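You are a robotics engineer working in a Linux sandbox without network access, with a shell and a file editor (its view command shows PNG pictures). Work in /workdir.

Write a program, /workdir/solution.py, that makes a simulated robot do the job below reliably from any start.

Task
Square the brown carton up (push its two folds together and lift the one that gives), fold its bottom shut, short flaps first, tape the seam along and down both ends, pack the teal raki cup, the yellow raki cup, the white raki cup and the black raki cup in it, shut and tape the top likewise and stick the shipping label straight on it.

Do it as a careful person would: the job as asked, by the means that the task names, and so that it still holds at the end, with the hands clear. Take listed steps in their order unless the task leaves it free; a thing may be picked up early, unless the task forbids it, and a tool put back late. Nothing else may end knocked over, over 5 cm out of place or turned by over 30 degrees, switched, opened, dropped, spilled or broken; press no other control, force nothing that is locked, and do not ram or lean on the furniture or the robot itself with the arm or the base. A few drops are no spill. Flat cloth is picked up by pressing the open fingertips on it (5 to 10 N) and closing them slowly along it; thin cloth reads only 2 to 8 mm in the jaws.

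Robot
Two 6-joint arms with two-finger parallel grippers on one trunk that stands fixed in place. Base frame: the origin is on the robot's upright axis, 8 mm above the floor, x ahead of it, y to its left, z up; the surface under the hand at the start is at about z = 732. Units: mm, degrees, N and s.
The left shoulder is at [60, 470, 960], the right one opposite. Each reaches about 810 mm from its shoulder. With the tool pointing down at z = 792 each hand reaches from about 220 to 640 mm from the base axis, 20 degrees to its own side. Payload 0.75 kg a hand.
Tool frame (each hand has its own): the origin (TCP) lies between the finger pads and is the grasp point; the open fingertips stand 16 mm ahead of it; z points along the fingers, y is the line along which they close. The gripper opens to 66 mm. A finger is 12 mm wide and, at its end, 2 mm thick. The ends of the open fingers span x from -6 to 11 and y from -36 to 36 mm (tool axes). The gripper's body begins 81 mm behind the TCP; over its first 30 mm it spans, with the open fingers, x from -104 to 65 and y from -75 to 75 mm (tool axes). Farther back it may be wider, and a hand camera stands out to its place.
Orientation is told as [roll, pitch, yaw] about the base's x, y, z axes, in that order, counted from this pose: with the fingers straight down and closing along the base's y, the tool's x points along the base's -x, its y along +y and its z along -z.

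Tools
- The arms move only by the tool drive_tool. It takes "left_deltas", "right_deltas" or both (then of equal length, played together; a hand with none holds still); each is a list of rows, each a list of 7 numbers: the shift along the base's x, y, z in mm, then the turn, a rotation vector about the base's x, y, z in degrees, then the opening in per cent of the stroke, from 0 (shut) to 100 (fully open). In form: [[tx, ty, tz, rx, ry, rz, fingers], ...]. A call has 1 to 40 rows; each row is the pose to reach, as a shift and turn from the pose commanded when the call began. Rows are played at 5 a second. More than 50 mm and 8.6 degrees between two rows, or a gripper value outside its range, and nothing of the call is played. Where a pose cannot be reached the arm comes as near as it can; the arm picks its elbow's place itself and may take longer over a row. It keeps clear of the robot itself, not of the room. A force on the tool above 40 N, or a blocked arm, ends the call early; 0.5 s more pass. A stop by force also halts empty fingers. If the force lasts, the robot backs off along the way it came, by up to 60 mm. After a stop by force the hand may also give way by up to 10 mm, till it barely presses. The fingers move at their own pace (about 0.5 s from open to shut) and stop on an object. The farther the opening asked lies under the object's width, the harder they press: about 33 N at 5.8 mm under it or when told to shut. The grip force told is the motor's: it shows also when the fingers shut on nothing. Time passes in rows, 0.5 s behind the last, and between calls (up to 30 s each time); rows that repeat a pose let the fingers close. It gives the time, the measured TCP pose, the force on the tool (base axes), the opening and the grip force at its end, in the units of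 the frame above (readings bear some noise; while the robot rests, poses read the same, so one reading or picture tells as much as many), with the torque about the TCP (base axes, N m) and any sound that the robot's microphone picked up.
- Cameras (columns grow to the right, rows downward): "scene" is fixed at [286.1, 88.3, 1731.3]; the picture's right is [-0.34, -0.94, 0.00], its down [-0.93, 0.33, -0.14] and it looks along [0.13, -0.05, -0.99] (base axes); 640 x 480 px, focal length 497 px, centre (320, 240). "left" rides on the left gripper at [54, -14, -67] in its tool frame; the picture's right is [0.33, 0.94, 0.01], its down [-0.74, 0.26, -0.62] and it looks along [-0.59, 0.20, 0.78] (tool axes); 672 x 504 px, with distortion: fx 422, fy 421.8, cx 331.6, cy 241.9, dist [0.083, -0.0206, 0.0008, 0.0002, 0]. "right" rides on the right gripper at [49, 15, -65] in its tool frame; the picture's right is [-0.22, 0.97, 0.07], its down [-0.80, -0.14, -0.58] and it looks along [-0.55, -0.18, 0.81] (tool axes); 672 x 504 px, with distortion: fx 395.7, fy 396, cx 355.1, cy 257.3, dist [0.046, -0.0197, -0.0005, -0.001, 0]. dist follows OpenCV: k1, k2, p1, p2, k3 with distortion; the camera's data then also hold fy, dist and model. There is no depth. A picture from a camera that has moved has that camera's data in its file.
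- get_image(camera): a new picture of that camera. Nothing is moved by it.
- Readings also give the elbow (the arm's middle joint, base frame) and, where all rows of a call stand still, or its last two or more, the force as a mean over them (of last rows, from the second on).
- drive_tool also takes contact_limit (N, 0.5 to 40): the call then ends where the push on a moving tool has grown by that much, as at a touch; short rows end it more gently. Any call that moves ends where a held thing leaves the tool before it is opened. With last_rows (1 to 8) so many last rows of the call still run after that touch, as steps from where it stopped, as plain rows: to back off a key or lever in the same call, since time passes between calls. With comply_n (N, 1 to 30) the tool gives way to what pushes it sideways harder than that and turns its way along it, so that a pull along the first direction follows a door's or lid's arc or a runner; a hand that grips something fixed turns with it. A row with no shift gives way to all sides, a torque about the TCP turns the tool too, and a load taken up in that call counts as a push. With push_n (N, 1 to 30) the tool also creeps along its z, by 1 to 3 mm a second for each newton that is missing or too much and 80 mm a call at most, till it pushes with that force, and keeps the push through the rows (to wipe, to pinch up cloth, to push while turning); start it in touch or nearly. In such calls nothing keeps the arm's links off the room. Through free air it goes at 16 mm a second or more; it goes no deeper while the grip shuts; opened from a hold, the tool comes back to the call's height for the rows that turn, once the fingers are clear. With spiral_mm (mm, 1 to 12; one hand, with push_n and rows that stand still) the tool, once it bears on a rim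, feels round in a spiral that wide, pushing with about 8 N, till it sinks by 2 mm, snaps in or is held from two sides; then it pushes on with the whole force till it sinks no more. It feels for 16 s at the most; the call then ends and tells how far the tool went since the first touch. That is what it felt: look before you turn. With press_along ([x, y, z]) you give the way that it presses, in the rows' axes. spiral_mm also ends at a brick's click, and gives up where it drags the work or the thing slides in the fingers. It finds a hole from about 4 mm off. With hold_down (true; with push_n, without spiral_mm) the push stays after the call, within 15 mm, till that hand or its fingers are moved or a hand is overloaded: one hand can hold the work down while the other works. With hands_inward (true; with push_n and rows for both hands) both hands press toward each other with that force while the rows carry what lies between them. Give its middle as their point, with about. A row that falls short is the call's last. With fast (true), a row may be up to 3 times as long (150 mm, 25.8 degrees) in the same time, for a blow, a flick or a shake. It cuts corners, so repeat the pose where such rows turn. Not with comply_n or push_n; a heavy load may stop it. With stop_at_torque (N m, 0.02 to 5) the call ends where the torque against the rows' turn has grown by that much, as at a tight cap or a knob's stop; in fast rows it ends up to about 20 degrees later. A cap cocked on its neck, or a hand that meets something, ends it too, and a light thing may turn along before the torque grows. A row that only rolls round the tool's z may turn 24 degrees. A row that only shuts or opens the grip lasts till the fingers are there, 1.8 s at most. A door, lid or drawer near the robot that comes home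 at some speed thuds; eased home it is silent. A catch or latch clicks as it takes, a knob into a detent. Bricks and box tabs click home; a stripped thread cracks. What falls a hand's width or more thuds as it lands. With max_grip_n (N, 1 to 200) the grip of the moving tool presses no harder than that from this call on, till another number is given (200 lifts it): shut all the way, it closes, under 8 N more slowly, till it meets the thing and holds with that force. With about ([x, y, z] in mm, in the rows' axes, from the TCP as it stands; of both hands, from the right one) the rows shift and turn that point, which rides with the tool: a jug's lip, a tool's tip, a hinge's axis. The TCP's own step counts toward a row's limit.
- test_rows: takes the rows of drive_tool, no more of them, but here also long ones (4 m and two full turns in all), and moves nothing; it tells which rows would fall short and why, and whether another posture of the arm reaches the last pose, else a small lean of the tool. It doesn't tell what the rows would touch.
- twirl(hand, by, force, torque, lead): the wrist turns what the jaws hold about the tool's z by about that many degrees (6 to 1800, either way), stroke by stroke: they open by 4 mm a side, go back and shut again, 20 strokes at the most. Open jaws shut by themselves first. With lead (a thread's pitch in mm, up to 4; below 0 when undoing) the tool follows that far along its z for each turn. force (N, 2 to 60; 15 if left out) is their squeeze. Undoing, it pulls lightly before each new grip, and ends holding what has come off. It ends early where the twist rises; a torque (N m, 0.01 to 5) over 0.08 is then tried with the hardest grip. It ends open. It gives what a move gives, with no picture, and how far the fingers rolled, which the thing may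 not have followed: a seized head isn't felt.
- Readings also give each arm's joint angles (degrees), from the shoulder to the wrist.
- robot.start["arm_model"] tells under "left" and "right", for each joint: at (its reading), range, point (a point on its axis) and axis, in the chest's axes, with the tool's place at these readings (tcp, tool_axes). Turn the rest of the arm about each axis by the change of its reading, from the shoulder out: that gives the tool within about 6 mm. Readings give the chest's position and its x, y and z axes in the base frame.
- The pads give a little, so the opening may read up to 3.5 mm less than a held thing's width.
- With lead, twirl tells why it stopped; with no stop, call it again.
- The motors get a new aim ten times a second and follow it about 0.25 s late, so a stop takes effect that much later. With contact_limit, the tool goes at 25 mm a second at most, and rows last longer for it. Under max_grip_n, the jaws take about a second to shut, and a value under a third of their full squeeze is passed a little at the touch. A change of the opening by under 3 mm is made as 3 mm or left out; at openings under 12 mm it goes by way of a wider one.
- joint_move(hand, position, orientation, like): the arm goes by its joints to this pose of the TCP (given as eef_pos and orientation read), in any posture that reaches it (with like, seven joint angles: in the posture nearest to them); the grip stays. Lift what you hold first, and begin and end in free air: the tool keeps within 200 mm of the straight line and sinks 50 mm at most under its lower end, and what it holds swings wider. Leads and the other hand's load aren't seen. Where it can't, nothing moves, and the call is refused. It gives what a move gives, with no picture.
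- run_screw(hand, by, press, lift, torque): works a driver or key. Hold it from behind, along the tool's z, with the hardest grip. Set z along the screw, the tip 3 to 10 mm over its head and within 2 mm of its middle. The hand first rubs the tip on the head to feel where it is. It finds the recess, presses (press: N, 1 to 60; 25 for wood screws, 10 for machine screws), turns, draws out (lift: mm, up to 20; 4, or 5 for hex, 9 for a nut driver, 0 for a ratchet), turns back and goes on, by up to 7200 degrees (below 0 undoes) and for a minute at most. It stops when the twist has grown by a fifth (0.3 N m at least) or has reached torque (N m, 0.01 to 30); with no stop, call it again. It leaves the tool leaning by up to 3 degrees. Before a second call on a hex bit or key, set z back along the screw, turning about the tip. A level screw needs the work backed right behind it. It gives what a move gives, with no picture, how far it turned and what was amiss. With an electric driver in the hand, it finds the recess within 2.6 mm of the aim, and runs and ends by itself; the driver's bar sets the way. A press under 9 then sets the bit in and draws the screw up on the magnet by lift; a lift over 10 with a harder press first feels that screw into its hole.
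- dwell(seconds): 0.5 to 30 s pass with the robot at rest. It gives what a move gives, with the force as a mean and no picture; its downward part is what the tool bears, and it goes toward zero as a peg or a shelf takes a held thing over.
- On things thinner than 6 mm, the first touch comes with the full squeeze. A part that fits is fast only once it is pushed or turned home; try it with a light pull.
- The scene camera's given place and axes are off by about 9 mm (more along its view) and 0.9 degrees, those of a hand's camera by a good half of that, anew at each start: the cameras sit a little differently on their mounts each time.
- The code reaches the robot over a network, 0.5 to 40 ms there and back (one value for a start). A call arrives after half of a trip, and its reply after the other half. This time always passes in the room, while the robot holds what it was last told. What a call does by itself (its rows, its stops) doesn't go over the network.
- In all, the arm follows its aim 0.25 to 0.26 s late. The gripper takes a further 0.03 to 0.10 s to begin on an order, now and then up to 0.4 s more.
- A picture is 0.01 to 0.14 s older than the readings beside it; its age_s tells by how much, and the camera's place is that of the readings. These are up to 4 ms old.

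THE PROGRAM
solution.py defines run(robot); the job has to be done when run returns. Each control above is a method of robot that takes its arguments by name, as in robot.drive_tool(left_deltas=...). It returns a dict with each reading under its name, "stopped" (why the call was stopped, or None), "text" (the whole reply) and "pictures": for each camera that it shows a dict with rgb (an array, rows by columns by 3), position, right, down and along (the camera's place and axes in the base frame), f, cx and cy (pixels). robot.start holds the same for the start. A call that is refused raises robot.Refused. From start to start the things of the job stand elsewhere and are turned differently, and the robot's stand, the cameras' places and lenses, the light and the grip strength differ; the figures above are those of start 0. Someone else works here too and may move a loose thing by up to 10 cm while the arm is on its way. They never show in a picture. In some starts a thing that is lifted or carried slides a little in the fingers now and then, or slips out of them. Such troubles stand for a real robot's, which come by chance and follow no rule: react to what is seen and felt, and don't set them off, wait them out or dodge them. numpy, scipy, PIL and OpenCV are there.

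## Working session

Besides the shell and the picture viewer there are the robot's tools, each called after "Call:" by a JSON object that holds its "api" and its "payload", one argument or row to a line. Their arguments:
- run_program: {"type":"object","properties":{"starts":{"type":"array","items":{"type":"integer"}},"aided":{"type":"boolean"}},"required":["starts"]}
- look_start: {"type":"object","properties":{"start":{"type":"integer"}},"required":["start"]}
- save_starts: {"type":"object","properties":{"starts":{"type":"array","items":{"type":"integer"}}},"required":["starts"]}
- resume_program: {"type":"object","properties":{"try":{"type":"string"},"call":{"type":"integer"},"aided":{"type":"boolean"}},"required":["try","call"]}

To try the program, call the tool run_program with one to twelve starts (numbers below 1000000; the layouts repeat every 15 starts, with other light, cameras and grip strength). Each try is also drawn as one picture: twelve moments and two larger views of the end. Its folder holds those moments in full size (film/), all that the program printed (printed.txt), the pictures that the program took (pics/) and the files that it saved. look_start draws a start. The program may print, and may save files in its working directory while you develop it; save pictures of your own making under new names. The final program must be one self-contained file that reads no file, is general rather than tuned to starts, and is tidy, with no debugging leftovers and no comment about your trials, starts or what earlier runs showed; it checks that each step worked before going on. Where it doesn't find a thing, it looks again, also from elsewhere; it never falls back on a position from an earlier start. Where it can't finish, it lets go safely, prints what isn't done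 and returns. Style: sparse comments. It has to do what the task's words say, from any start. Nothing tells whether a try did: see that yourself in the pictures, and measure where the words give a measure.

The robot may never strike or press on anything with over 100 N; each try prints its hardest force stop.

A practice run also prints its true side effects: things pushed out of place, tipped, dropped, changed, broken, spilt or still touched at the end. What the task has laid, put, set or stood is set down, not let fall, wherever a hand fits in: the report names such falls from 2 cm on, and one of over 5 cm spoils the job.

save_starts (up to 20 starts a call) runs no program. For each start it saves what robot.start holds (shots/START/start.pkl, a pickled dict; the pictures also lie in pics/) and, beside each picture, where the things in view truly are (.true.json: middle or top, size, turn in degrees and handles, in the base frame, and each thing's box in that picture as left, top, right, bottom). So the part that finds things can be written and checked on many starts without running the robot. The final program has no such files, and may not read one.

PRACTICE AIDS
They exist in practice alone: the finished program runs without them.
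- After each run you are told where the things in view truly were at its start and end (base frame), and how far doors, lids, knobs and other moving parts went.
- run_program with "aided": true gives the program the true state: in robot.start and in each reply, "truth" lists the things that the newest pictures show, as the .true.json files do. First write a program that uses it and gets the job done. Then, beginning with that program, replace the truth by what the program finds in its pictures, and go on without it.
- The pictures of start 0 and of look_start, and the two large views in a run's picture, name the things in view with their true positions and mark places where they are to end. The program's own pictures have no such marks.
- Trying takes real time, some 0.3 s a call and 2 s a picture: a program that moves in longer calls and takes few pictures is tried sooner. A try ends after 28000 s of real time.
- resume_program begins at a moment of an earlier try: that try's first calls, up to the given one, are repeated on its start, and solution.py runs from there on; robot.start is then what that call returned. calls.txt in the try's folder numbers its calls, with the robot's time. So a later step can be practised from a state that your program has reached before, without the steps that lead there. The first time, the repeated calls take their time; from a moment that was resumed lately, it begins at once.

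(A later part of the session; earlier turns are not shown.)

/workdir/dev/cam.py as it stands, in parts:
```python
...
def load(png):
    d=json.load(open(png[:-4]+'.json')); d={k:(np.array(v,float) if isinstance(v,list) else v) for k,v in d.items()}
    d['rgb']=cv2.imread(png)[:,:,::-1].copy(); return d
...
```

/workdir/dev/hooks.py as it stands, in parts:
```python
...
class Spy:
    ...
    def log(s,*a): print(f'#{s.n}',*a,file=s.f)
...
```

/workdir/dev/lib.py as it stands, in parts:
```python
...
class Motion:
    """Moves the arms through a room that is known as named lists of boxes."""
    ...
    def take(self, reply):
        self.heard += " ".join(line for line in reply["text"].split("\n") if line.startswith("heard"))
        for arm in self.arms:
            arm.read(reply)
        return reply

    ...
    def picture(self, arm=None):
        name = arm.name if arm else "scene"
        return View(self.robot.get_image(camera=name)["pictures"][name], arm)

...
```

```bash
cd /workdir && cat src/00* src/10_geometry.py src/20_arm.py
```

```text
import itertools
from collections import namedtuple

import cv2
import numpy as np
from scipy import ndimage
from scipy.optimize import least_squares
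from scipy.sparse.csgraph import dijkstra
from scipy.spatial.transform import Rotation

X, Y, Z = np.eye(3)


class Failed(Exception):
    """A step of the job could not be done."""


# ---------------------------------------------------------------- geometry

def sin(degrees):
    return np.sin(np.radians(degrees))


def cos(degrees):
    return np.cos(np.radians(degrees))


def atan2(y, x):
    return np.degrees(np.arctan2(y, x))


def wrap(degrees, period=360):
    return (degrees + period / 2) % period - period / 2


def norm(v):
    return np.linalg.norm(v, axis=-1)


def unit(v):
    v = np.asarray(v, float)
    return v / np.maximum(norm(v), 1e-9)[..., None]


def vec(*values):
    return np.stack(np.broadcast_arrays(*values), -1).astype(float)


def grid(*axes):
    return vec(*np.meshgrid(*axes, indexing="ij"))


def shift(*v):
    v = np.asarray(v[0], float) if len(v) == 1 else vec(*v)
    T = np.tile(np.eye(4), v.shape[:-1] + (1, 1))
    T[..., :3, 3] = v
    return T


def turn(axis, degrees):
    """A turn about coordinate axis 0, 1 or 2."""
    i, j = (axis + 1) % 3, (axis + 2) % 3
    T = np.tile(np.eye(4), np.shape(degrees) + (1, 1))
    T[..., i, i] = T[..., j, j] = cos(degrees)
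    T[..., j, i] = sin(degrees)
    T[..., i, j] = -T[..., j, i]
    return T


def place(x, y, z, yaw):
    return shift(x, y, z) @ turn(2, yaw)


def inv(T):
    return np.linalg.inv(T)


def origin(T):
    return T[..., :3, 3].copy()


def along(T, directions):
    return np.asarray(directions, float) @ np.swapaxes(T[..., :3, :3], -1, -2)


def at(T, points):
    return along(T, points) + (origin(T) if np.ndim(points) == 1 else origin(T)[..., None, :])


def heading(T):
    return atan2(T[..., 1, 0], T[..., 0, 0])


def frame(point, z, x):
    """The pose at point with that z axis and its x axis as near to x as can be."""
    z = unit(z)
    x = unit(x - z * np.dot(x, z))
    T = shift(point)
    T[:3, :3] = np.c_[x, np.cross(z, x), z]
    return T


def difference(A, B):
    """The shift and the turn, in base axes, that take pose A to pose B."""
    turned = Rotation.from_matrix(B[:3, :3] @ A[:3, :3].T).as_rotvec(degrees=True)
    return np.r_[origin(B) - origin(A), turned]


def nudged(T, delta):
    out = shift(origin(T) + delta[..., :3])
    out[..., :3, :3] = Rotation.from_rotvec(delta[..., 3:], degrees=True).as_matrix() @ T[..., :3, :3]
    return out


def distance(A, B):
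    d = difference(A, B)
    return max(norm(d[:3]), 4 * norm(d[3:]))


def between(A, B, count):
    return nudged(A, np.linspace(0, 1, count + 1)[1:, None] * difference(A, B))


def box(pose, low, high):
    """A box as the pose of its middle and its half sizes."""
    return pose @ shift(np.add(low, high) / 2), np.subtract(high, low) / 2


def gap_to(boxes, points):
    gaps = np.full(points.shape[:-1], np.inf)
    for pose, half in boxes:
        beyond = np.abs(at(inv(pose), points)) - half
        gaps = np.minimum(gaps, norm(np.maximum(beyond, 0)) + np.minimum(beyond.max(-1), 0))
    return gaps


def hidden(boxes, points, eye):
    """Which of the points the boxes hide from the eye."""
    out = np.zeros(points.shape[:-1], bool)
    for pose, half in boxes:
        local = at(inv(pose), points)
        ray = at(inv(pose), eye) - local + 1e-9
        a, b = (-half - local) / ray, (half - local) / ray
        out |= np.minimum(a, b).max(-1).clip(0) < np.maximum(a, b).min(-1).clip(None, 1)
    return out
# -------------------------------------------------------------------- arms

UPPER_ARM = vec(59.55, 0, 300)
FOREARM = 300.0
HAND = 199.8
STROKE = 66.0
TIP = vec(1.5, 0, 16)
LIMITS = np.array([[-175, 175], [-104, 70], [14, 178], [-175, 175], [-105, 126], [-175, 175]])
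# The soft joints: degrees lost to friction, then per N m: more friction, own weight, load.
LAG = vec(0.26, 0.2, 0.25, 0.16, 0.15, 0.33)
RUB = vec(0.1, 0.078, 0.058, 0.1, 0.1, 0.1)
SAG = vec(0, 0.158, 0.155, 0.62, 0.3, 1.0)
GIVE = vec(1.1, 0.2, 0.22, 0.8, 0.45, 1.5)
# Shapes as balls (x, y, z, radius).
FINGER_SHAPE = np.array([[1.5, 2, 10, 6], [1.5, 4, -2, 9], [1.5, 7, -16, 13], [-10, 12, -38, 16], [13, 12, -38, 16]])
HAND_SHAPE = np.array([[x, y, -78, 18] for x in (-13, 15) for y in (-60, -30, 0, 30, 60)] + [
    [-50, 0, -125, 25], [-94, 0, -115, 32], [0, -15, -115, 35], [0, 15, -115, 35], [0, 0, -160, 40], [0, 0, -200, 45]])
FOREARM_SHAPE = np.array([[0, 0, z, 42] for z in range(0, 300, 50)])

Leg = namedtuple("Leg", "arm poses opening pushes")


def pointing(point, head, pitch, roll=0):
    """The hand with its fingertips at point; without roll, they stand side by side."""
    return shift(point) @ turn(2, head) @ turn(1, 90 + pitch) @ turn(2, roll) @ shift(-TIP)


class Arm:
    """One arm's kinematics. Joint angles are the motors', poses are the true ones."""

    def __init__(self, name, start):
        self.name = name
        self.sign = -1 if name == "left" else 1
        self.shoulder = np.add(start["chest position"], start["arm_model"][name]["point"][1])
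        self.offsets = np.zeros(6)
        self.base_error = np.zeros(3)
        self.camera_error = np.zeros(6)
        self.load = None
        self.held_shape = np.zeros((0, 4))
        self.read(start)
        self.mount = inv(self.told) @ View(start["pictures"][name]).pose
        self.opening = self.width
        self.halt()

    def read(self, reply):
        name = self.name
        self.told = shift(reply[name + "_eef_pos"])
        turned = Rotation.from_euler("xyz", reply[name + "_orientation"], degrees=True)
        self.told[:3, :3] = turned.as_matrix() @ np.diag([-1, 1, -1])
        angles = np.delete(reply[name + "_joint angles"], 2)
        self.q = self.solve(self.told, np.sign(angles[4])) if abs(angles[4]) > 3 else angles
        self.width = reply[name + "_width"]
        self.force = np.array(reply[name + "_ft_force"])

    def halt(self):
        """The arm is now told to stay about where it is."""
        self.goal, self.sense, self.push = self.q, np.zeros(6), np.zeros(6)
        self.aim = self.command(self.q, self.sense, self.push)
        self.anchored = False

    def links(self, q):
        upper = shift(self.shoulder) @ turn(2, self.sign * q[..., 0]) @ turn(1, q[..., 1])
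        fore = upper @ shift(UPPER_ARM) @ turn(1, q[..., 2])
        wrist = fore @ shift(0, 0, FOREARM) @ turn(2, self.sign * q[..., 3])
        tool = wrist @ turn(1, q[..., 4]) @ turn(2, self.sign * q[..., 5]) @ shift(0, 0, HAND)
        return upper, fore, wrist, tool

    def solve(self, T, bent):
        """The ideal arm's joint angles for a pose, with the wrist bent one way (1) or the other (-1)."""
        w = at(T, [0, 0, -HAND]) - self.shoulder
        a, b = norm(UPPER_ARM), FOREARM
        d = np.clip(norm(w), 50, a + b - 1e-3)
        waist, lean = atan2(w[..., 1], w[..., 0]), atan2(norm(w[..., :2]), w[..., 2])
        upper = lean - np.degrees(np.arccos((a * a + d * d - b * b) / (2 * a * d))) - atan2(*UPPER_ARM[::2])
        fore = lean + np.degrees(np.arccos((b * b + d * d - a * a) / (2 * b * d)))
        M = turn(1, -fore) @ turn(2, -waist) @ T
        roll, twist = atan2(bent * M[..., 1, 2], bent * M[..., 0, 2]), atan2(bent * M[..., 2, 1], -bent * M[..., 2, 0])
        bend = bent * atan2(norm(M[..., :2, 2]), M[..., 2, 2])
        return vec(self.sign * waist, upper, fore - upper, self.sign * roll, bend, self.sign * twist)

    def fk(self, q):
        return shift(self.base_error) @ self.links(q + self.offsets)[3]

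    def camera(self, q):
        return self.fk(q) @ nudged(self.mount, self.camera_error)

    def ik(self, T, bent=None):
        bent = bent or np.sign(self.goal[4] + self.offsets[4])
        return self.solve(shift(-self.base_error) @ T, bent) - self.offsets

    @staticmethod
    def margin(q):
        """Degrees left to the nearest joint stop, to the stretched elbow or to the straight wrist."""
        return np.minimum(np.minimum(q - LIMITS[:, 0], LIMITS[:, 1] - q).min(-1), np.abs(q[..., 4]) - 5)

    def shape(self, q, opening):
        """The middles and radii of balls that make up the forearm, the hand and what it holds."""
        _, fore, _, tool = self.links(q + self.offsets)
        finger = FINGER_SHAPE + [0, opening / 2, 0, 0]
        hand = np.vstack([finger, finger * [1, -1, 1, 1], [54, 14 * self.sign, -75, 20], HAND_SHAPE, self.held_shape])
        middles = np.concatenate([at(tool, hand[:, :3]), at(fore, FOREARM_SHAPE[:, :3])], -2)
        return middles + self.base_error, np.r_[hand[:, 3], FOREARM_SHAPE[:, 3]]

    def command(self, q, sense, push):
        """The pose to ask for so that the joints come to q and the tool exerts push (N, N mm)."""
        upper, fore, wrist, tool = self.links(q)
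        s = self.sign
        axes = np.array([s * Z, upper[:3, 1], upper[:3, 1], s * fore[:3, 2], wrist[:3, 1], s * tool[:3, 2]])
        pivots = np.array([origin(T) for T in (upper, upper, fore, wrist, wrist, wrist)])

        def torque(point, force, last=5):
            return (np.cross(point - pivots, force) * axes).sum(1) * (np.arange(6) <= last) / 1000

        weight = (torque(at(upper, [21, 0, 228]), -7.8 * Z, 1) + torque(at(fore, [0, 0, 187]), -7.2 * Z, 2)
                  + torque(at(tool, [-10, 0, -95]), -7.8 * Z))
        load = torque(origin(tool), push[:3]) + axes @ push[3:] / 1000
        if self.load:
            load += torque(at(tool, self.load[1]), self.load[0] * Z)
        return self.links(q - SAG * weight + GIVE * load + (LAG + RUB * np.abs(load - weight)) * sense)[3]

    def to(self, poses, opening=None, push=(0, 0, 0)):
        """A leg for Motion.move: straight through the poses, with one push or one for each."""
        poses = np.reshape(poses, (-1, 4, 4))
        pushes = np.zeros((len(poses), 6))
        pushes[:, :np.shape(push)[-1]] = push
        return Leg(self, poses, self.opening if opening is None else opening, pushes)

    @property
    def pose(self):
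        return self.fk(self.q)

    @property
    def target(self):
        return self.fk(self.goal)cat: 'src/00*': No such file or directory
```

```bash
cd /workdir && cat src/25_motion.py src/30_camera.py
```

```text
# ------------------------------------------------------------------ motion

def shape_gap(a, b):
    return (norm(a[0][..., :, None, :] - b[0][..., None, :, :]) - a[1][:, None] - b[1]).min((-1, -2))


def route(start, end, detours, weights, clearance, wanted):
    """The shortest way by some of the detours that keeps the wanted clearance, but near its ends."""
    nodes = np.vstack([start, end, detours])
    first, last = clearance(nodes[:2]) - 2

    def free(q):
        near_ends = np.minimum(first + 0.1 * norm((q - start) * weights), last + 0.1 * norm((q - end) * weights))
        return clearance(q) >= np.minimum(wanted, near_ends)

    nodes = nodes[free(nodes) | (np.arange(len(nodes)) < 2)]
    lengths = norm((nodes[:, None] - nodes) * weights) + 10
    checked = set()
    for _ in range(1500):
        before = dijkstra(lengths, indices=1, return_predecessors=True)[1]
        if before[0] < 0:
            break
        way = [0]
        while way[-1] != 1:
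            way.append(before[way[-1]])
        for a, b in set(zip(way, way[1:])) - checked:
            if not free(np.linspace(nodes[a], nodes[b], int(lengths[a, b] / 12) + 3)[1:-1]).all():
                lengths[a, b] = lengths[b, a] = 0
                break
            checked.add((a, b))
        else:
            return nodes[way]
    return None


class Motion:
    """Moves the arms through a room that is known as named lists of boxes."""

    def __init__(self, robot):
        self.robot = robot
        self.left, self.right = self.arms = [Arm(name, robot.start) for name in ("left", "right")]
        self.room = {"trunk": [box(np.eye(4), [-400, -650, 600], [202, 650, 832])]}
        self.heard = ""
        self.random = np.random.default_rng(0)

    def take(self, reply):
        self.heard += " ".join(line for line in reply["text"].split("\n") if line.startswith("heard"))
        for arm in self.arms:
            arm.read(reply)
        return reply

    def other(self, arm):
        return self.right if arm is self.left else self.left

    def obstacles(self, ignore=()):
        return [b for name, boxes in self.room.items() if name not in ignore for b in boxes]

    def clearance(self, arm, q, opening, ignore=()):
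        shape, other = arm.shape(q, opening), self.other(arm)
        gap = (gap_to(self.obstacles(ignore), shape[0]) - shape[1]).min(-1)
        return gap if "arm" in ignore else np.minimum(gap, shape_gap(shape, other.shape(other.goal, other.opening)))

    def rate(self, arm, poses, opening, ignore=()):
        """How easily the hand passes through the poses (below 0: not), and its joint angles at the first."""
        dense = np.concatenate([poses[:1]] + [between(A, B, int(distance(A, B) / 15) + 1)
                                              for A, B in zip(poses, poses[1:])])
        rated = []
        for bent in (1, -1):
            q = arm.ik(dense, bent)
            ease = min(arm.margin(q).min(), 45 - np.abs(np.diff(q, axis=0)).max(initial=0), 15)
            rated.append((ease - 0.01 * np.abs(q[0] - arm.goal).max(), ease, q))
        _, ease, q = max(rated, key=lambda r: r[0])
        return min(ease, self.clearance(arm, q, opening, ignore).min()), q[0]

    def choose(self, arm, options, opening, ignore=()):
        """Of {key: poses}, the key of the easiest; earlier ones and near ones go first."""
        rated = []
        for rank, (key, poses) in enumerate(options.items()):
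            ease, q = self.rate(arm, poses, opening, ignore)
            if ease > 0:
                rated.append((ease - 3 * rank / len(options) - 0.01 * np.abs(q - arm.goal).max(), key))
        if not rated:
            raise Failed(f"the {arm.name} hand has no room to work")
        return max(rated, key=lambda r: r[0])[1]

    def play(self, paths, **options):
        """Plays rows of (joint angles, opening, push) on one arm or on both."""
        self.heard = ""
        state = {arm: (arm.aim, arm.goal, arm.sense, arm.opening, arm.push) for arm in paths}
        rows = []
        for k in range(max(len(path) for path in paths.values())):
            before, state = state, {}
            for arm, path in paths.items():
                q, opening, push = path[min(k, len(path) - 1)]
                sense = np.clip(before[arm][2] + (q - before[arm][1]) / 0.08, -1, 1)
                state[arm] = (arm.command(q, sense, push), q, sense, opening, push)
            parts = int(max(distance(before[arm][0], state[arm][0]) for arm in paths) / 33) + 1
            aims = {arm: between(before[arm][0], state[arm][0], parts) for arm in paths}
            rows += [{arm: (aims[arm][i],) + state[arm][1:] for arm in paths} for i in range(parts)]
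        for first in range(0, len(rows), 40):
            batch = rows[first:first + 40]
            deltas = {arm.name + "_deltas": [
                np.r_[difference(arm.aim, row[arm][0]), np.clip(row[arm][3] / STROKE * 100, 0, 100)].tolist()
                for row in batch] for arm in paths}
            reply = self.take(self.robot.drive_tool(**deltas, **options))
            for arm in paths:
                arm.aim, arm.goal, arm.sense, arm.opening, arm.push = batch[-1][arm]
            short = [arm for arm in paths if arm.name + " hand out of reach" in reply["text"]]
            for arm in short:
                arm.anchored = False
            if reply["stopped"] or any(distance(arm.pose, arm.target) > 20 for arm in short):
                for arm in paths:
                    arm.halt()
                raise Failed(reply["stopped"] or "a hand fell short")

    def move(self, *legs, step=25, **options):
        """Moves the hands along their legs together, by up to step mm a row."""
        paths = {leg.arm: [] for leg in legs}
        here = {leg.arm: leg.arm.target for leg in legs}
        for k in range(len(legs[0].poses)):
            count = int(max(distance(here[leg.arm], leg.poses[k]) for leg in legs) / step) + 1
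            for arm, poses, opening, pushes in legs:
                angles = arm.ik(between(here[arm], poses[k], count))
                if arm.margin(angles).min() < min(-2, arm.margin(arm.goal) - 1):
                    raise Failed(f"the {arm.name} hand cannot reach {origin(poses[k]).round()}")
                paths[arm] += [(q, opening, pushes[k]) for q in angles]
                here[arm] = poses[k]
        self.play(paths, **options)

    def grip(self, arms, opening, **options):
        self.play({arm: [(arm.goal, opening, arm.push)] * 3 for arm in arms}, **options)

    def way(self, arm, end, opening, ignore):
        """Joint angles that lead clear of everything from where the arm is to end."""
        detours = [arm.ik(shift(0, 0, up) @ arm.fk(q) @ shift(0, 0, -back), np.sign(q[4]))
                   for q in (arm.goal, end) for up in (0, 40, 100, 180) for back in (0, 40, 100)]
        mixed = arm.goal + (end - arm.goal) * self.random.uniform(0, 1, (150, 6))
        mixed += self.random.normal([-5, -15, -5, 0, 0, 0], [15, 15, 15, 15, 20, 15], mixed.shape)
        detours = np.vstack([detours, mixed])
        for wanted in (30, 15, 5):
            found = route(arm.goal, end, detours[arm.margin(detours) > 2], vec(9, 9, 7, 3, 4, 2),
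                          lambda q: self.clearance(arm, q, max(opening, arm.width), ignore), wanted)
            if found is not None:
                return found
        raise Failed(f"the {arm.name} hand finds no free way")

    def go(self, arm, end, opening=None, ignore=(), step=7):
        """Takes the arm to these joint angles by a free way."""
        opening = arm.opening if opening is None else opening
        nodes = self.way(arm, end, opening, ignore)
        angles = []
        for a, b in zip(nodes, nodes[1:]):
            share = np.linspace(0, 1, int(np.abs(b - a).max() / step) + 2)[1:]
            q = a + share[:, None] * (b - a)
            if a[4] * b[4] < 0:
                # A straight wrist cannot tell roll from twist, so both rest while it passes through.
                q = np.linspace(a, b, 2 * len(q) + 1)[1:]
                moving = np.cumsum(np.r_[np.abs(q[:-1, 4]) > 10, True])
                q[:, 3::2] = a[3::2] + np.outer(moving / moving[-1], (b - a)[3::2])
                q = q[np.abs(q[:, 4]) > 2]
            angles += list(q)
        self.play({arm: [(q, opening, np.zeros(6)) for q in angles]})
        if not arm.anchored or np.abs(arm.q - end).max() > 8:
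            self.anchor(arm)

    def reach(self, arm, poses, opening=None, ignore=(), step=7):
        """Goes to the first of the poses in a posture from which it can follow the others."""
        opening = arm.opening if opening is None else opening
        q = self.rate(arm, np.reshape(poses, (-1, 4, 4)), opening)[1]
        if arm.margin(q) < -2:
            raise Failed(f"the {arm.name} hand cannot reach its work")
        self.go(arm, q, opening, ignore, step)

    def anchor(self, arm):
        """Rows count from the commanded pose, so make that a known one."""
        aim = arm.command(arm.goal, arm.sense, arm.push)
        angles = Rotation.from_matrix(aim[:3, :3] @ np.diag([-1, 1, -1])).as_euler("xyz", degrees=True)
        try:
            self.take(self.robot.joint_move(hand=arm.name, position=origin(aim).tolist(),
                                            orientation=angles.tolist(), like=np.insert(arm.goal, 2, 0).tolist()))
            arm.aim, arm.anchored = aim, True
        except self.robot.Refused:
            arm.aim = arm.command(arm.q, arm.sense, arm.push)
        if np.abs(arm.q - arm.goal).max() > 20:
            arm.halt()
            raise Failed(f"the {arm.name} arm did not get to its place")

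    def face(self, arm, target, offset, opening=STROKE):
        """Turns the hand's camera on the target from about that offset."""
        stray = np.vstack([np.zeros(3), self.random.normal(0, 25, (20, 3)), self.random.normal(0, 70, (60, 3))])
        cameras = np.array([frame(target + eye, -eye, vec(0.3, 0.2, 1)) for eye in offset + stray])
        poses = cameras[:, None] @ turn(2, np.arange(0, 360, 20)) @ turn(0, -10) @ inv(arm.mount)
        q = np.array([arm.ik(poses, bent) for bent in (1, -1)])
        cost = (norm((q - arm.goal) * [1, 1, 1, 0.5, 0.5, 0.4]) * 0.3 + norm(stray)[:, None])[arm.margin(q) > 6]
        q = q[arm.margin(q) > 6]
        free = self.clearance(arm, q, opening) > 20
        if not free.any():
            raise Failed(f"the {arm.name} hand cannot look at {np.round(target)}")
        self.go(arm, q[free][cost[free].argmin()], opening)

    def picture(self, arm=None):
        name = arm.name if arm else "scene"
        return View(self.robot.get_image(camera=name)["pictures"][name], arm)

    def look(self, arm, target, offset, opening=STROKE):
        self.face(arm, target, offset, opening)
        return self.picture(arm)
# ----------------------------------------------------------------- cameras

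class View:
    """One picture with its lens and the camera's pose (x right, y down, z along)."""

    def __init__(self, picture, arm=None):
        self.rgb = picture["rgb"]
        self.focal = vec(picture["f"], picture.get("fy", picture["f"]))
        self.centre = vec(picture["cx"], picture["cy"])
        self.lens = np.array(picture.get("dist", np.zeros(5)), float)
        self.told = frame(picture["position"], picture["along"], np.array(picture["right"]))
        self.pose = self.told
        self.arm = arm
        if arm:
            self.q, self.pose = arm.q, arm.camera(arm.q)

    def machinery(self):
        """Where the picture shows large dark things such as the robot."""
        dark = ndimage.binary_opening(self.rgb.max(2) < 85, iterations=4)
        return ndimage.binary_dilation(dark, iterations=4)

    def pixels(self, local):
        depth = np.maximum(local[..., 2], 1e-3)
        x, y = np.clip(local[..., 0] / depth, -9, 9), np.clip(local[..., 1] / depth, -9, 9)
        k1, k2, p1, p2, _ = self.lens
        r2 = np.minimum(x * x + y * y, 2)
        k = 1 + k1 * r2 + k2 * r2 * r2
        bent = np.stack([x * k + 2 * p1 * x * y + p2 * (r2 + 2 * x * x),
                         y * k + 2 * p2 * x * y + p1 * (r2 + 2 * y * y)], -1)
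        return bent * self.focal + self.centre

    def project(self, points):
        return self.pixels(at(inv(self.pose), points))

    def bearings(self, pixels):
        K = np.array([[self.focal[0], 0, self.centre[0]], [0, self.focal[1], self.centre[1]], [0, 0, 1]])
        flat = cv2.undistortPoints(np.array(pixels, float).reshape(-1, 1, 2), K, self.lens).reshape(-1, 2)
        return unit(np.c_[flat, np.ones(len(flat))])

    def rays(self, pixels):
        return along(self.pose, self.bearings(pixels))

    def on_level(self, pixels, z):
        rays, eye = self.rays(pixels), origin(self.pose)
        return eye + rays * (z - eye[2]) / rays[:, 2:]

    def sample(self, points, image=None):
        """The picture's values at a grid of points in the room."""
        where = self.project(points).astype(np.float32)
        return cv2.remap(self.rgb if image is None else image, where[..., 0], where[..., 1], cv2.INTER_LINEAR)
```

```bash
cd /workdir && cat src/35_calibration.py src/40_carton.py dev/hooks.py dev/build.py dev/last.sh dev/tcal.py exp/survey.py exp/still.py
```

```text
# ------------------------------------------------------------- calibration

REST = vec(-10, -35, 125, 0, 70, 0)
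# Postures with widely differing joint angles from which the hand cameras see the table and the leaflet.
SURVEY = {
    "left": [[-17, 26, 120, 93, 88, -29], [36, 26, 94, 128, -28, -90], [35, 36, 55, -18, 79, -70],
             [-37, -45, 162, -74, -56, -123], [29, 28, 63, -161, -41, -73], [23, -3, 143, -62, -31, 101],
             [48, 0, 132, -78, 28, 24], [41, 56, 26, -30, 80, 78], [71, 33, 95, -58, 98, 21]],
    "right": [[35, 10, 132, 118, 55, -70], [68, 55, 44, 150, -31, -90], [60, 45, 55, 134, -60, 101],
              [54, 44, 56, 102, -36, 91], [43, 42, 47, 39, 41, 105], [51, 49, 50, -17, 32, 75],
              [76, 36, 84, -69, 74, 28], [41, 23, 124, -14, -61, 140], [13, 20, 68, -119, -79, -131]]}
# Usual errors of an arm's joints, base and camera, and of the scene camera.
ARM_DOUBT = vec(1, 0.6, 0.6, 3, 1.5, 2.5, 5, 3, 1.5, 5, 3, 5, 0.4, 0.4, 0.4)
SCENE_DOUBT = vec(5, 5, 8, 0.6, 0.6, 0.6)


def features(view):
    grey = cv2.cvtColor(view.rgb, cv2.COLOR_RGB2GRAY)
    finder = cv2.SIFT_create(1200, 4, 0.025, 10, 1.4, enable_precise_upscale=True)
    points, looks = finder.detectAndCompute(grey, np.uint8(~view.machinery()))
    small = [i for i, p in enumerate(points) if p.size < 12]
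    if len(small) < 10:
        return None
    return view.bearings([points[i].pt for i in small]), np.sqrt(looks[small] / looks[small].sum(1, keepdims=True))


def ray_miss(a, b, baseline):
    """The angle by which two rays fail to meet, in about pixels."""
    normal_a, normal_b = np.cross(baseline, a), np.cross(baseline, b)
    return 400 * (normal_a * b).sum(-1) / np.hypot(norm(normal_a), norm(normal_b))


def match(views):
    """Rays that show the same spot: two arrays of view numbers, two of directions in their cameras."""
    found = [features(view) for view in views]
    pairs = []
    for i, j in itertools.combinations([k for k, f in enumerate(found) if f], 2):
        (rays_a, looks_a), (rays_b, looks_b) = found[i], found[j]
        unlike = 1 - looks_a @ looks_b.T
        partner, nearest = unlike.argmin(1), np.partition(unlike, 1, axis=1)
        keep = (nearest[:, 0] < 0.7 * nearest[:, 1]) & (unlike.argmin(0)[partner] == np.arange(len(partner)))
        a, b = rays_a[keep], rays_b[partner[keep]]
        A, B = views[i].pose, views[j].pose
        keep = np.abs(ray_miss(along(A, a), along(B, b), origin(B) - origin(A))) < 60
        if keep.sum() >= 12:
            a, b = a[keep], b[keep]
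            agree = cv2.findEssentialMat(a[:, :2] / a[:, 2:], b[:, :2] / b[:, 2:], np.eye(3), cv2.RANSAC, 0.99, 0.003)[1]
            if agree is not None and agree.sum() >= 12:
                agree = agree.ravel() > 0
                pairs.append((np.full(agree.sum(), i), np.full(agree.sum(), j), a[agree], b[agree]))
    if len(pairs) < 30:
        raise Failed("the cameras show too little to find the arms' errors")
    return [np.concatenate(part) for part in zip(*pairs)]


def calibrate(arms, views):
    """Sets the arms' errors so that all views agree. Returns the scene camera's error and the spots seen."""
    i, j, a, b = match(views)
    doubt = np.r_[ARM_DOUBT, ARM_DOUBT, SCENE_DOUBT]
    angles = np.array([view.q if view.arm else np.zeros(6) for view in views])

    def rays(scaled):
        errors = scaled * doubt
        cameras = nudged(np.array([view.told for view in views]), errors[30:])
        for arm, e in zip(arms, errors[:30].reshape(2, 15)):
            arm.offsets, arm.base_error, arm.camera_error = e[:6], e[6:9], e[9:]
            own = [view.arm is arm for view in views]
            cameras[own] = arm.camera(angles[own])
        return cameras, np.einsum("nij,nj->ni", cameras[i, :3, :3], a), np.einsum("nij,nj->ni", cameras[j, :3, :3], b)

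    def misses(scaled):
        cameras, ra, rb = rays(scaled)
        return ray_miss(ra, rb, origin(cameras)[j] - origin(cameras)[i])

    scaled = np.zeros(len(doubt))
    for spread in (20, 5, 1.5, 0.5):
        scaled = least_squares(lambda s: np.r_[np.arcsinh(misses(s) / spread).clip(-3, 3) * 0.4, s], scaled,
                               loss="soft_l1", max_nfev=12).x
    cameras, ra, rb = rays(scaled)
    for view, camera in zip(views, cameras):
        view.pose = camera
    normal = np.cross(ra, rb)
    depth = (np.cross(origin(cameras)[j] - origin(cameras)[i], rb) * normal).sum(1) / (normal ** 2).sum(1)
    sound = (np.abs(misses(scaled)) < 0.7) & (norm(normal) > 0.25) & (depth > 0)
    return (scaled * doubt)[30:], (origin(cameras)[i] + ra * depth[:, None])[sound]
# ------------------------------------------------------------------ carton

LENGTH, WIDTH, CARD, FLAP = 190.0, 140.0, 3.5, 70.8
HALF_HEIGHT = 47.5
FRONT, RIGHT, BACK, LEFT = SIDES = range(4)
CREASES = (45.7, 41.7, 45.7, 41.7)


class Carton:
    """Its frame lies in the middle: x toward the right wall, y toward the back wall, z toward the mouth.

    The mouth is the end that is worked on. The folds are its four flaps' angles; the other end is open or sealed.
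    """

    def __init__(self, pose, shear, folds=(0, 0, 0, 0), sealed=False):
        self.pose, self.shear, self.folds, self.sealed = pose, shear, np.array(folds, float), sealed

    def but(self, **changes):
        return Carton(**{**vars(self), **changes})

    def corner(self, index):
        slant = WIDTH / 2 * vec(cos(self.shear), sin(self.shear), 0)
        return (-1, 1, 1, -1)[index % 4] * LENGTH / 2 * X + (-1, -1, 1, 1)[index % 4] * slant

    def wall(self, side):
        """The frame in the middle of a wall's card: z outward, y toward the mouth."""
        a, b = self.corner(side), self.corner(side + 1)
        return self.pose @ frame((a + b) / 2, np.cross(b - a, Z), b - a) @ shift(0, 0, CARD / 2)

    def flap(self, side, fold=None, end=1):
        """The frame in the middle of a flap's crease: z outward, y toward its free edge."""
        fold = self.folds[side] if fold is None else fold
        return self.wall(side) @ turn(2, 90 - 90 * end) @ shift(0, CREASES[side], 0) @ turn(0, -fold)

    def panels(self):
        boxes = []
        for side in SIDES:
            half = vec((WIDTH if side % 2 else LENGTH) / 2, CREASES[side], CARD / 2)
            boxes.append((self.wall(side), half))
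            for hinge in (self.flap(side), self.flap(side, 90 * self.sealed, -1)):
                boxes.append((hinge @ shift(0, FLAP / 2, 0), vec(half[0] - 2.9, FLAP / 2, CARD / 2)))
        return boxes
# dev helpers, appended to the built program in experiments
import os, sys, json, pickle, time
np.set_printoptions(precision=1,suppress=True,linewidth=220)
MOTION=[]; STATE={}
_take=Motion.take
def _t(m,r): MOTION[:]=[m]; return _take(m,r)
Motion.take=_t
class Spy:
    def __init__(s,robot):
        s.r=robot; s.start=robot.start; s.Refused=robot.Refused; s.n=0; s.truth={}; s.last=robot.start; s.note(robot.start); s.f=open('out.txt','w',buffering=1); s.k=0; s.name=None; s.stops=''
    def note(s,r):
        s.fresh={t['name'].replace('brown carton ',''):t for t in r.get('truth',[]) or []}; s.truth.update(s.fresh)
    def dump(s):
        if MOTION: os.makedirs('st',exist_ok=True); pickle.dump(([a.__dict__ for a in MOTION[-1].arms],STATE,s.n),open(f'st/{s.n}.pkl','wb'))
    def log(s,*a): print(f'#{s.n}',*a,file=s.f)
    def __getattr__(s,name):
        fn=getattr(s.r,name)
        def call(**kw):
            s.dump(); s.n+=1; r=fn(**kw); s.note(r)
            if 'clock' in r: s.last=r
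            ex=[l for l in r['text'].split('\n') if not l.startswith(('left_','right_','chest','clock','taken','stops so far')) and 'joints allow' not in l]
            if ex and name!='test_rows': s.log('>>',' | '.join(ex)[:230])
            if name=='get_image':
                c=r['pictures'][kw['camera']]; os.makedirs('my',exist_ok=True); nm=f"my/{s.n:03d}_{s.name or ''}{kw['camera'][0]}"; s.name=None
                cv2.imwrite(nm+'.png',c['rgb'][:,:,::-1])
                d={k:(v.tolist() if isinstance(v,np.ndarray) else v) for k,v in c.items() if k!='rgb'}; d['camera']=kw['camera']
                d['state']={k:v for k,v in s.last.items() if k not in('pictures','text','truth','arm_model')}; d['truth']=s.fresh
                json.dump(d,open(nm+'.json','w'))
            return r
        return call
    def pic(s,cam,name=''):
        s.name=name+'_'; return s.get_image(camera=cam)
    def angles(s):
        g=lambda n:('%4.0f'%s.fresh[n]['now'] if n in s.fresh else '   ?')
        return 'wall'+g('right wall')+g('left wall')+g('back wall')+' bot LRFB'+''.join(g(k+' bottom flap') for k in('left','right','front','back'))+' top'+''.join(g(k+' top flap') for k in('left','right','front','back'))
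    def box(s): return truth_box(s.fresh)
def truth_box(F):
    th=F['right wall']['now'] if 'right wall' in F else F['left wall']['now'] if 'left wall' in F else 180-F['back wall']['now'] if 'back wall' in F else 90
    c,n=np.cos(np.radians(th)),np.sin(np.radians(th)); d=np.array([c,0,n]); o=np.array([n,0,-c])*1.75
    A=np.array([-95,0,3.5]);B=np.array([95,0,3.5]); P=[];Q=[]
    M={('right wall','pivot'):B,('back wall','pivot'):B+140*d,('left wall','pivot'):A+140*d,('right wall','centre'):B+70*d+o,('left wall','centre'):A+70*d-o,('back wall','centre'):140*d+[0,0,5.25],('brown carton','centre'):[0,0,1.75]}
    for e,sg in(('top',1),('bottom',-1)):
        v=np.array([0,sg,0.])
        M[f'front {e} flap','pivot']=45.7*v+[0,0,1.75]; M[f'back {e} flap','pivot']=45.7*v+140*d+[0,0,5.25]
        M[f'left {e} flap','pivot']=41.7*v+A+70*d-o; M[f'right {e} flap','pivot']=41.7*v+B+70*d+o
    for (k,f),p in M.items():
        if k in F: P.append(p);Q.append(F[k][f])
    if len(P)<3: return None,th
    P=np.array(P,float);Q=np.array(Q,float); R=Rotation.align_vectors(Q-Q.mean(0),P-P.mean(0))[0].as_matrix()
    T=np.eye(4);T[:3,:3]=R;T[:3,3]=Q.mean(0)-R@P.mean(0); return T,th
def fmt(T): return 'None' if T is None else f"{T[:3,3].round().astype(int)}{Rotation.from_matrix(T[:3,:3]).as_euler('xyz',degrees=True).round().astype(int)}"
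def report(spy,m,tag,*arms):
    s=' '.join(f"{a.name[0].upper()} e{difference(a.target,a.pose)[:3].round().astype(int)} F{a.force.round().astype(int)} w{a.width:.0f}" for a in arms)
    spy.log(tag,spy.angles(),fmt(spy.box()[0]),s)
def rect(v,T,ra,rb,s=3,step=20,gam=1.):
    A,B=np.meshgrid(np.arange(ra[0],ra[1],1/s),np.arange(rb[1],rb[0],-1/s))
    im=v.sample(at(T,np.stack([A,B,0*A],-1)))[:,:,::-1]; im=(255*(im/255.)**gam).astype(np.uint8).copy(); ov=im.copy()
    for x in range(int(np.ceil(ra[0]/step))*step,ra[1],step):
        k=int((x-ra[0])*s); cv2.line(ov,(k,0),(k,9999),(0,255,0)); [cv2.putText(i,str(x),(k+2,12),0,.4,(255,0,0)) for i in(ov,im)]
    for y in range(int(np.ceil(rb[0]/step))*step,rb[1],step):
        k=int((rb[1]-y)*s); cv2.line(ov,(0,k),(9999,k),(0,255,0)); [cv2.putText(i,str(y),(2,k-2),0,.4,(255,0,0)) for i in(ov,im)]
    return cv2.addWeighted(im,.7,ov,.3,0)

NAMES=['front','right','back','left']
def true_carton(F,top=False):
    T,th=truth_box(F)
    if T is None: return None
    P=T@shift(70*cos(th),0,3.5+70*sin(th))@turn(0,90)
    g=lambda s,e:F.get(f'{NAMES[s]} {e} flap',{}).get('now',0)
    if top: return Carton(P@turn(0,180),180-th,[g(s,'top') for s in(2,1,0,3)],True)
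    return Carton(P,th,[g(s,'bottom') for s in range(4)])
_st=pickle.load(open('/workdir/shots/7/start.pkl','rb'))
def loadview(png,arms=None):
    d=json.load(open(png[:-4]+'.json')); d['rgb']=cv2.imread(png)[:,:,::-1].copy(); arm=None
    cam=d.get('camera') or os.path.basename(png)[:-4].rstrip('0123456789')
    if cam!='scene':
        st=dict(_st); st.update(d['state']); arm=arms[cam] if arms else Arm(cam,st); arm.read(st)
    v=View(d,arm); v.truth=d.get('truth'); v.name=os.path.basename(png)[:-4]; v.state=d.get('state'); return v
def newarms(): return {n:Arm(n,_st) for n in('left','right')}
MOUNT={n:Arm(n,_st).mount for n in('left','right')}
import sys,glob
parts=[open(f).read().strip('\n') for f in sorted(glob.glob('/workdir/src/*.py'))]
if len(sys.argv)>1: parts+=[open('/workdir/dev/hooks.py').read()]+[open(f).read() for f in sys.argv[1:]]
open('/workdir/solution.py','w').write('\n\n\n'.join(parts)+'\n')
open('/workdir/dev/lib.py','w').write('\n\n\n'.join([open(f).read() for f in sorted(glob.glob('/workdir/src/*.py'))]+[open('/workdir/dev/hooks.py').read()]))
#!/bin/bash
# usage: last.sh [cols scale]
d=$(ls -d /workdir/runs/*/ | sort | tail -1); echo $d; cat $d/out.txt; grep -A12 Traceback $d/printed.txt | tail -8
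python3 /workdir/dev/mont.py /workdir/view/a.png ${1:-4} ${2:-0.6} $d/my/*.png
import sys,time,glob; sys.path.insert(0,'/workdir/dev')
from lib import *
for d in sys.argv[1:]:
    s=int(d.split('start')[1].strip('/')); arms=newarms(); st=pickle.load(open(f'/workdir/shots/{s}/start.pkl','rb')); arms={n:Arm(n,st) for n in arms}
    V=[loadview(f,arms) for f in sorted(glob.glob(d+'/my/*.png'))][1:]
    t=time.time(); i,j,a,b=match(V); print(s,'matches',len(i),np.bincount(np.r_[i,j],minlength=len(V)),round(time.time()-t,1))
    t=time.time(); e,P=calibrate(list(arms.values()),V); print(' t',round(time.time()-t,1),'scene',e,len(P))
    C=np.array([v.pose for v in V]); r=np.abs(ray_miss(np.einsum('nij,nj->ni',C[i,:3,:3],a),np.einsum('nij,nj->ni',C[j,:3,:3],b),origin(C)[j]-origin(C)[i])); print(' median miss %.2f'%np.median(r),(r<1).mean().round(2))
    cal=pickle.load(open('/workdir/dev/cal.pkl','rb'))
    pickle.dump((arms,V,P,e),open(f'/workdir/dev/ck/cal{s}.pkl','wb'))
    for n,A in arms.items():
        print(' ',np.r_[A.offsets,A.base_error,A.camera_error])
        if (s,n) in cal:
            z=cal[s,n]; B=Arm(n,st); B.offsets,B.base_error=z[:6],z[6:9]; print(' ',z); rng=np.random.default_rng(0); sg=-A.sign
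            q=A.ik(pointing(vec(rng.uniform(320,520,200),70+sg*rng.uniform(-50,200,200),rng.uniform(750,920,200)),-sg*rng.uniform(0,110,200),rng.uniform(20,90,200),rng.uniform(-90,90,200)),1); q=q[A.margin(q)>3]
            D=origin(A.fk(q))-origin(B.fk(q)); print('  tcp diff',D.mean(0),D.std(0))
def run(robot):
    spy=Spy(robot); m=Motion(spy); L,R=m.arms
    m.room['table']=[box(np.eye(4),[100,-1900,600],[1200,1900,845])]; m.room['leaf']=[box(shift(570,0,750)@turn(1,-58),[0,-330,-300],[380,900,0])]
    for a in m.arms: m.anchor(a)
    for a in m.arms: m.go(a,REST)
    r=robot.get_image(camera='scene'); spy.log(list(r)); spy.n+=1
    m.picture()
    for a,looks in ((L,[((440,400),(-60,40,300)),((440,170),(-80,130,300)),((440,60),(60,160,260))]),(R,[((420,-280),(-60,-80,300)),((480,-120),(-120,-140,280)),((440,100),(-40,-170,290))])):
        for t,o in looks: m.look(a,vec(*t,742),vec(*o)); spy.log(a.goal,a.q-a.goal)
        for q in SURVEY[a.name]: m.go(a,vec(*q)); m.picture(a); spy.log(a.goal,a.q-a.goal)
        m.go(a,REST)
    m.picture(); spy.dump()
def run(robot):
    spy=Spy(robot); m=Motion(spy); L,R=m.arms
    for k in range(3):
        m.picture(L); spy.log(L.q); m.take(spy.dwell(seconds=.5))
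```

```bash
cd /workdir && cat old/hooks.py | sed -n 1,200p | grep -n -A14 "def restore\|def usecal\|def clasp\|def gunpose\|def true_grip" | cut -c1-260; cat /tmp/t2.py; cat dev/grav.py; ls runs/060_start7; cat runs/060_start7/calls.txt | head -40
```

```text
55:def usecal(m,s):
56-    cal=pickle.load(open('/workdir/dev/cal.pkl','rb'))
57-    for a in m.arms:
58-        z=cal[s,a.name]; a.offsets=z[:6]; a.base_error=z[6:9]; a.camera_error=z[9:]
59-        if m.reply['clock']<.1: m.anchor(a)
60-def loadview(png,s=None):
61-    d=json.load(open(png[:-4]+'.json')); d['rgb']=cv2.imread(png)[:,:,::-1].copy(); arm=None
62-    if d['camera']!='scene':
63-        st=dict(pickle.load(open('/workdir/shots/7/start.pkl','rb'))); st.update(d['state']); arm=Arm(d['camera'],st)
64-        if s is None: s=int(png.split('_start')[1].split('/')[0].split('_')[0])
65-        z=pickle.load(open('/workdir/dev/cal.pkl','rb')).get((s,arm.name),np.zeros(15)); arm.offsets=z[:6]; arm.base_error=z[6:9]; arm.camera_error=z[9:]
66-    v=View(d,arm); v.truth=d.get('truth'); return v
67-def rect(v,T,ra,rb,s=3,step=20,gam=1.):
68-    A,B=np.meshgrid(np.arange(ra[0],ra[1],1/s),np.arange(rb[1],rb[0],-1/s))
69-    im=v.sample(at(T,np.stack([A,B,0*A],-1)))[:,:,::-1]; im=(255*(im/255.)**gam).astype(np.uint8).copy(); ov=im.copy()
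--
78:def restore(robot,name,call=None):
79-    spy=Spy(robot); arms,extra,spy.n=pickle.load(open(f'/workdir/runs/{name}/st/{call}.pkl' if call else f'/workdir/dev/ck/{name}.pkl','rb')); STATE.update(extra)
80-    m=Motion.__new__(Motion); m.robot=spy; m.arms=[Arm.__new__(Arm) for a in arms]; m.left,m.right=m.arms
81-    for a,d in zip(m.arms,arms): a.__dict__.update(d)
82-    m.reply=robot.start
83-    return spy,m,extra
84-NAMES=['front','right','back','left']
85-def true_carton(F):
86-    T,th=truth_box(F)
87-    if T is None: return None
88-    c=Carton(T@shift(70*cos(th),0,3.5+70*sin(th)),th)
89-    for (e,s) in c.folds:
90-        k=f"{NAMES[s]} {'top' if e>0 else 'bottom'} flap"
91-        if k in F: c.folds[e,s]=F[k]['now']
92-    return c
--
96:def gunpose(point,head,lean):
97-    return shift(point)@turn(2,head)@turn(1,lean)@frame(vec(0,0,0),Y,-Z)@shift(-ROLLER)
98-def gunlog(spy,L,tag):
99-    g=spy.fresh.get('red tape gun'); s=''
100-    if g: s=f"h{at(inv(L.pose),g['handles'][0]).round()} c{at(inv(L.pose),g['centre']).round()}"
101-    new=[k for k in spy.fresh if not any(w in k for w in('flap','wall','cup','carton','inside','label','gun','leaf','shirt'))]
102-    spy.log(tag,s,'e',difference(L.target,L.pose).round(),'F',L.force,'w',L.width,fmt(spy.box()[0]),new or '')
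103-_st=pickle.load(open('/workdir/shots/7/start.pkl','rb'))
104-MOUNT={n:View(_st['pictures'][n],Arm(n,_st)).mount for n in('left','right')}
105-def lookq(arm,eye,target):
106-    best=None
107-    for r in range(0,360,10):
108-        T=frame(np.array(eye,float),np.subtract(target,eye),vec(.1,.2,1))@turn(2,r)@inv(MOUNT[arm.name])
109-        for b in (60,-60):
110-            q=arm.ik(T,vec(0,0,0,0,b*100,0))
--
115:def clasp(P,c,arm,fork,gap=0,spot=(0,0),pitch=35,head=15,sgn=1):
116-    side=LEFT if (arm.name=='left')==(c.pose[1,0]<0) else RIGHT
117-    W=P@inv(c.pose)@c.wall(side); n=W[:3,2]
118-    y=along(P,[0,cos(fork),sin(fork)]); y=unit(y-n*(y@n))*sgn
119-    want=along(turn(2,-arm.sign*head),-n*[1,1,0]); want=unit(want)*cos(pitch)-Z*sin(pitch)
120-    z=unit(want-y*(want@y)); x=np.cross(y,z)
121-    p=origin(W)+along(P,[0,*spot]); p=p-n*((p-origin(W))@n)
122-    return frame(p+n*(CARD/2+gap+6*abs(x@n)),z,x)@shift(-TIP)
123-def both(m,a,b,step=10,pa=None,pb=None,oa=None,ob=None):
124-    L,R=m.arms; a=[a] if isinstance(a,np.ndarray) else a; b=[b] if isinstance(b,np.ndarray) else b
125-    n=max(len(m.line(L,a,step))/len(a),len(m.line(R,b,step))/len(b)); n=int(np.ceil(n))
126-    return m.play({L:m.line(L,a,push=pa,count=n,opening=oa),R:m.line(R,b,push=pb,count=n,opening=ob)})
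127-def rate(arm,poses,verbose=False):
128-    out=[]
129-    for b in (1,-1):
--
138:def true_grip(spy,L):
139-    g=spy.fresh['red tape gun']; h=at(inv(L.pose),g['handles'][0]); c=at(inv(L.pose),g['centre'])
140-    T=shift(h); T[:3,:3]=Rotation.align_vectors([c-h,np.cross(c-h,-Y)],[[92.7,17.6,0],Z],weights=[np.inf,1])[0].as_matrix(); return inv(T)
141-def heard(m):
142-    return ' '.join(l[7:] for l in m.reply['text'].split('\n') if l.startswith('heard:'))
143-def rollerlog(spy,L,tag):
144-    c=true_carton(spy.fresh); G=L.pose@inv(true_grip(spy,L)); p=at(inv(c.pose),at(G,ROLLER)); x=along(inv(c.pose),G[:3,0]); e=np.sign(c.pose[2,1]); s=-np.sign(c.pose[0,0]+c.pose[1,0])
145-    spy.log(tag,f'roller s{-s*p[0]:.1f} h{e*p[1]-47.5:.1f} w{p[2]:.1f} lean{atan2(s*x[0],-e*x[1]):.0f}','e',difference(L.target,L.pose)[:3].round(),'F',L.force.round(),'w',L.width,fmt(c.pose))
exec(open('/workdir/dev/grav.py').read())
for s in (7,):
    arms,V,P,e=pickle.load(open(f'dev/ck/cal{s}.pkl','rb')); i,j,a,b=match(V); A=list(arms.values())
    own=[[k for k,v in enumerate(V) if v.arm is x] for x in A]; Q=[np.array([V[k].q for k in o]) for o in own]; told=np.array([v.told for v in V])
    M=[inv(x.links(q)[3])@told[o] for x,q,o in zip(A,Q,own)]; G=[np.array([grav(x,q) for q in qq]) for x,qq in zip(A,Q)]
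    D=np.r_[ARM_DOUBT,ARM_DOUBT,SCENE_DOUBT,np.tile([.05,.1,.1,.15,.15,.15],24)]
    def miss(x):
        z=x*D; C=nudged(told,z[30:36]); dq=z[36:].reshape(24,6)
        for k in (0,1):
            e=z[15*k:15*k+15]; C[own[k]]=shift(e[6:9])@A[k].links(Q[k]+e[:6]+dq[own[k]])[3]@nudged(M[k],e[9:15])
        return ray_miss(np.einsum('nij,nj->ni',C[i,:3,:3],a),np.einsum('nij,nj->ni',C[j,:3,:3],b),origin(C)[j]-origin(C)[i])
    x=np.r_[np.concatenate([np.r_[y.offsets,y.base_error,y.camera_error] for y in A]),e,np.zeros(144)]/D
    for sp in [10]*2+[5]*2+[2]*3+[1]*6:
        r=miss(x); J=np.array([(miss(x+1e-3*k)-r)/1e-3 for k in np.eye(len(x))]).T; w=1/(1+(r/sp)**2)**2*4; pw=np.r_[np.ones(36),3/(.1+np.abs(x[36:]))]
        x=x-np.linalg.solve(J.T@(J*w[:,None])+np.diag(pw),J.T@(w*r)+pw*x)
    r=np.abs(miss(x)); print(s,'med %.3f'%np.median(r),(r<1).mean().round(3)); z=x*D; print(z[:15],z[15:30],sep='\n')
    for k in range(3,24): print(V[k].name,'%.2f'%np.median(r[(i==k)|(j==k)]),z[36:].reshape(24,6)[k],np.vstack(G)[k][1:],V[k].q.round().astype(int))
import sys,time,glob; sys.path.insert(0,'/workdir/dev')
from lib import *
np.set_printoptions(precision=2)
def grav(self,q):
    upper, fore, wrist, tool = self.links(q); s = self.sign
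    axes = np.array([s * Z, upper[:3, 1], upper[:3, 1], s * fore[:3, 2], wrist[:3, 1], s * tool[:3, 2]])
    pivots = np.array([origin(T) for T in (upper, upper, fore, wrist, wrist, wrist)])
    torque=lambda point, force, last=5:(np.cross(point - pivots, force) * axes).sum(1) * (np.arange(6) <= last) / 1000
    return (torque(at(upper, [21, 0, 228]), -7.8 * Z, 1) + torque(at(fore, [0, 0, 187]), -7.2 * Z, 2) + torque(at(tool, [-10, 0, -95]), -7.8 * Z))
calls.txt
film
film.png
my
out.txt
pics
printed.txt
solution.py
st
1 0.8 s joint_move
2 1.5 s joint_move
3 6.9 s drive_tool
4 9.3 s drive_tool
5 9.4 s get_image
6 9.4 s get_image
7 13.0 s drive_tool
8 13.1 s get_image
9 15.4 s drive_tool
10 15.4 s get_image
11 17.7 s drive_tool
12 17.7 s get_image
13 22.0 s drive_tool
14 22.0 s get_image
15 27.8 s drive_tool
16 27.8 s get_image
17 36.4 s drive_tool
18 37.2 s drive_tool
19 37.2 s get_image
20 45.8 s drive_tool
21 45.8 s get_image
22 50.6 s drive_tool
23 50.6 s get_image
24 59.2 s drive_tool
25 61.8 s drive_tool
26 61.8 s get_image
27 66.8 s drive_tool
28 66.8 s get_image
29 71.0 s drive_tool
30 71.0 s get_image
31 76.0 s drive_tool
32 76.0 s get_image
33 81.4 s drive_tool
34 85.3 s drive_tool
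35 85.4 s get_image
36 87.0 s drive_tool
37 87.0 s get_image
38 89.6 s drive_tool
39 89.6 s get_image
40 93.8 s drive_tool
```

```bash
cd /workdir && cat >> dev/hooks.py <<'EOF'
def restore(robot,name,call):
    spy=Spy(robot); arms,extra,spy.n=pickle.load(open(f'/workdir/runs/{name}/st/{call}.pkl','rb')); STATE.update(extra)
    first=robot.start; spy.start=pickle.load(open(f"/workdir/shots/7/start.pkl",'rb')); m=Motion(spy); spy.start=first
    for a,d in zip(m.arms,arms): a.__dict__.update(d)
    return spy,m,extra
EOF
cat > exp/still.py <<'EOF'
def run(robot):
    spy,m,_=restore(robot,'060_start7',29); L,R=m.arms
    for k in range(4):
        m.picture(L); spy.log(np.array2string(L.q,precision=2)); m.take(spy.dwell(seconds=.5))
EOF
python3 dev/build.py exp/still.py; ls runs/060_start7/st | head -80 | tr '\n' ' '
```

```text
1.pkl 10.pkl 11.pkl 12.pkl 13.pkl 14.pkl 15.pkl 16.pkl 17.pkl 18.pkl 19.pkl 2.pkl 20.pkl 21.pkl 22.pkl 23.pkl 24.pkl 25.pkl 26.pkl 27.pkl 28.pkl 29.pkl 3.pkl 30.pkl 31.pkl 32.pkl 33.pkl 34.pkl 35.pkl 36.pkl 37.pkl 38.pkl 39.pkl 40.pkl 41.pkl 42.pkl 43.pkl 44.pkl 45.pkl 46.pkl 47.pkl 48.pkl 49.pkl 5.pkl 50.pkl 51.pkl 52.pkl 53.pkl 54.pkl 55.pkl 56.pkl 57.pkl 58.pkl 59.pkl 6.pkl 60.pkl 61.pkl 62.pkl 7.pkl 8.pkl 9.pkl 
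```

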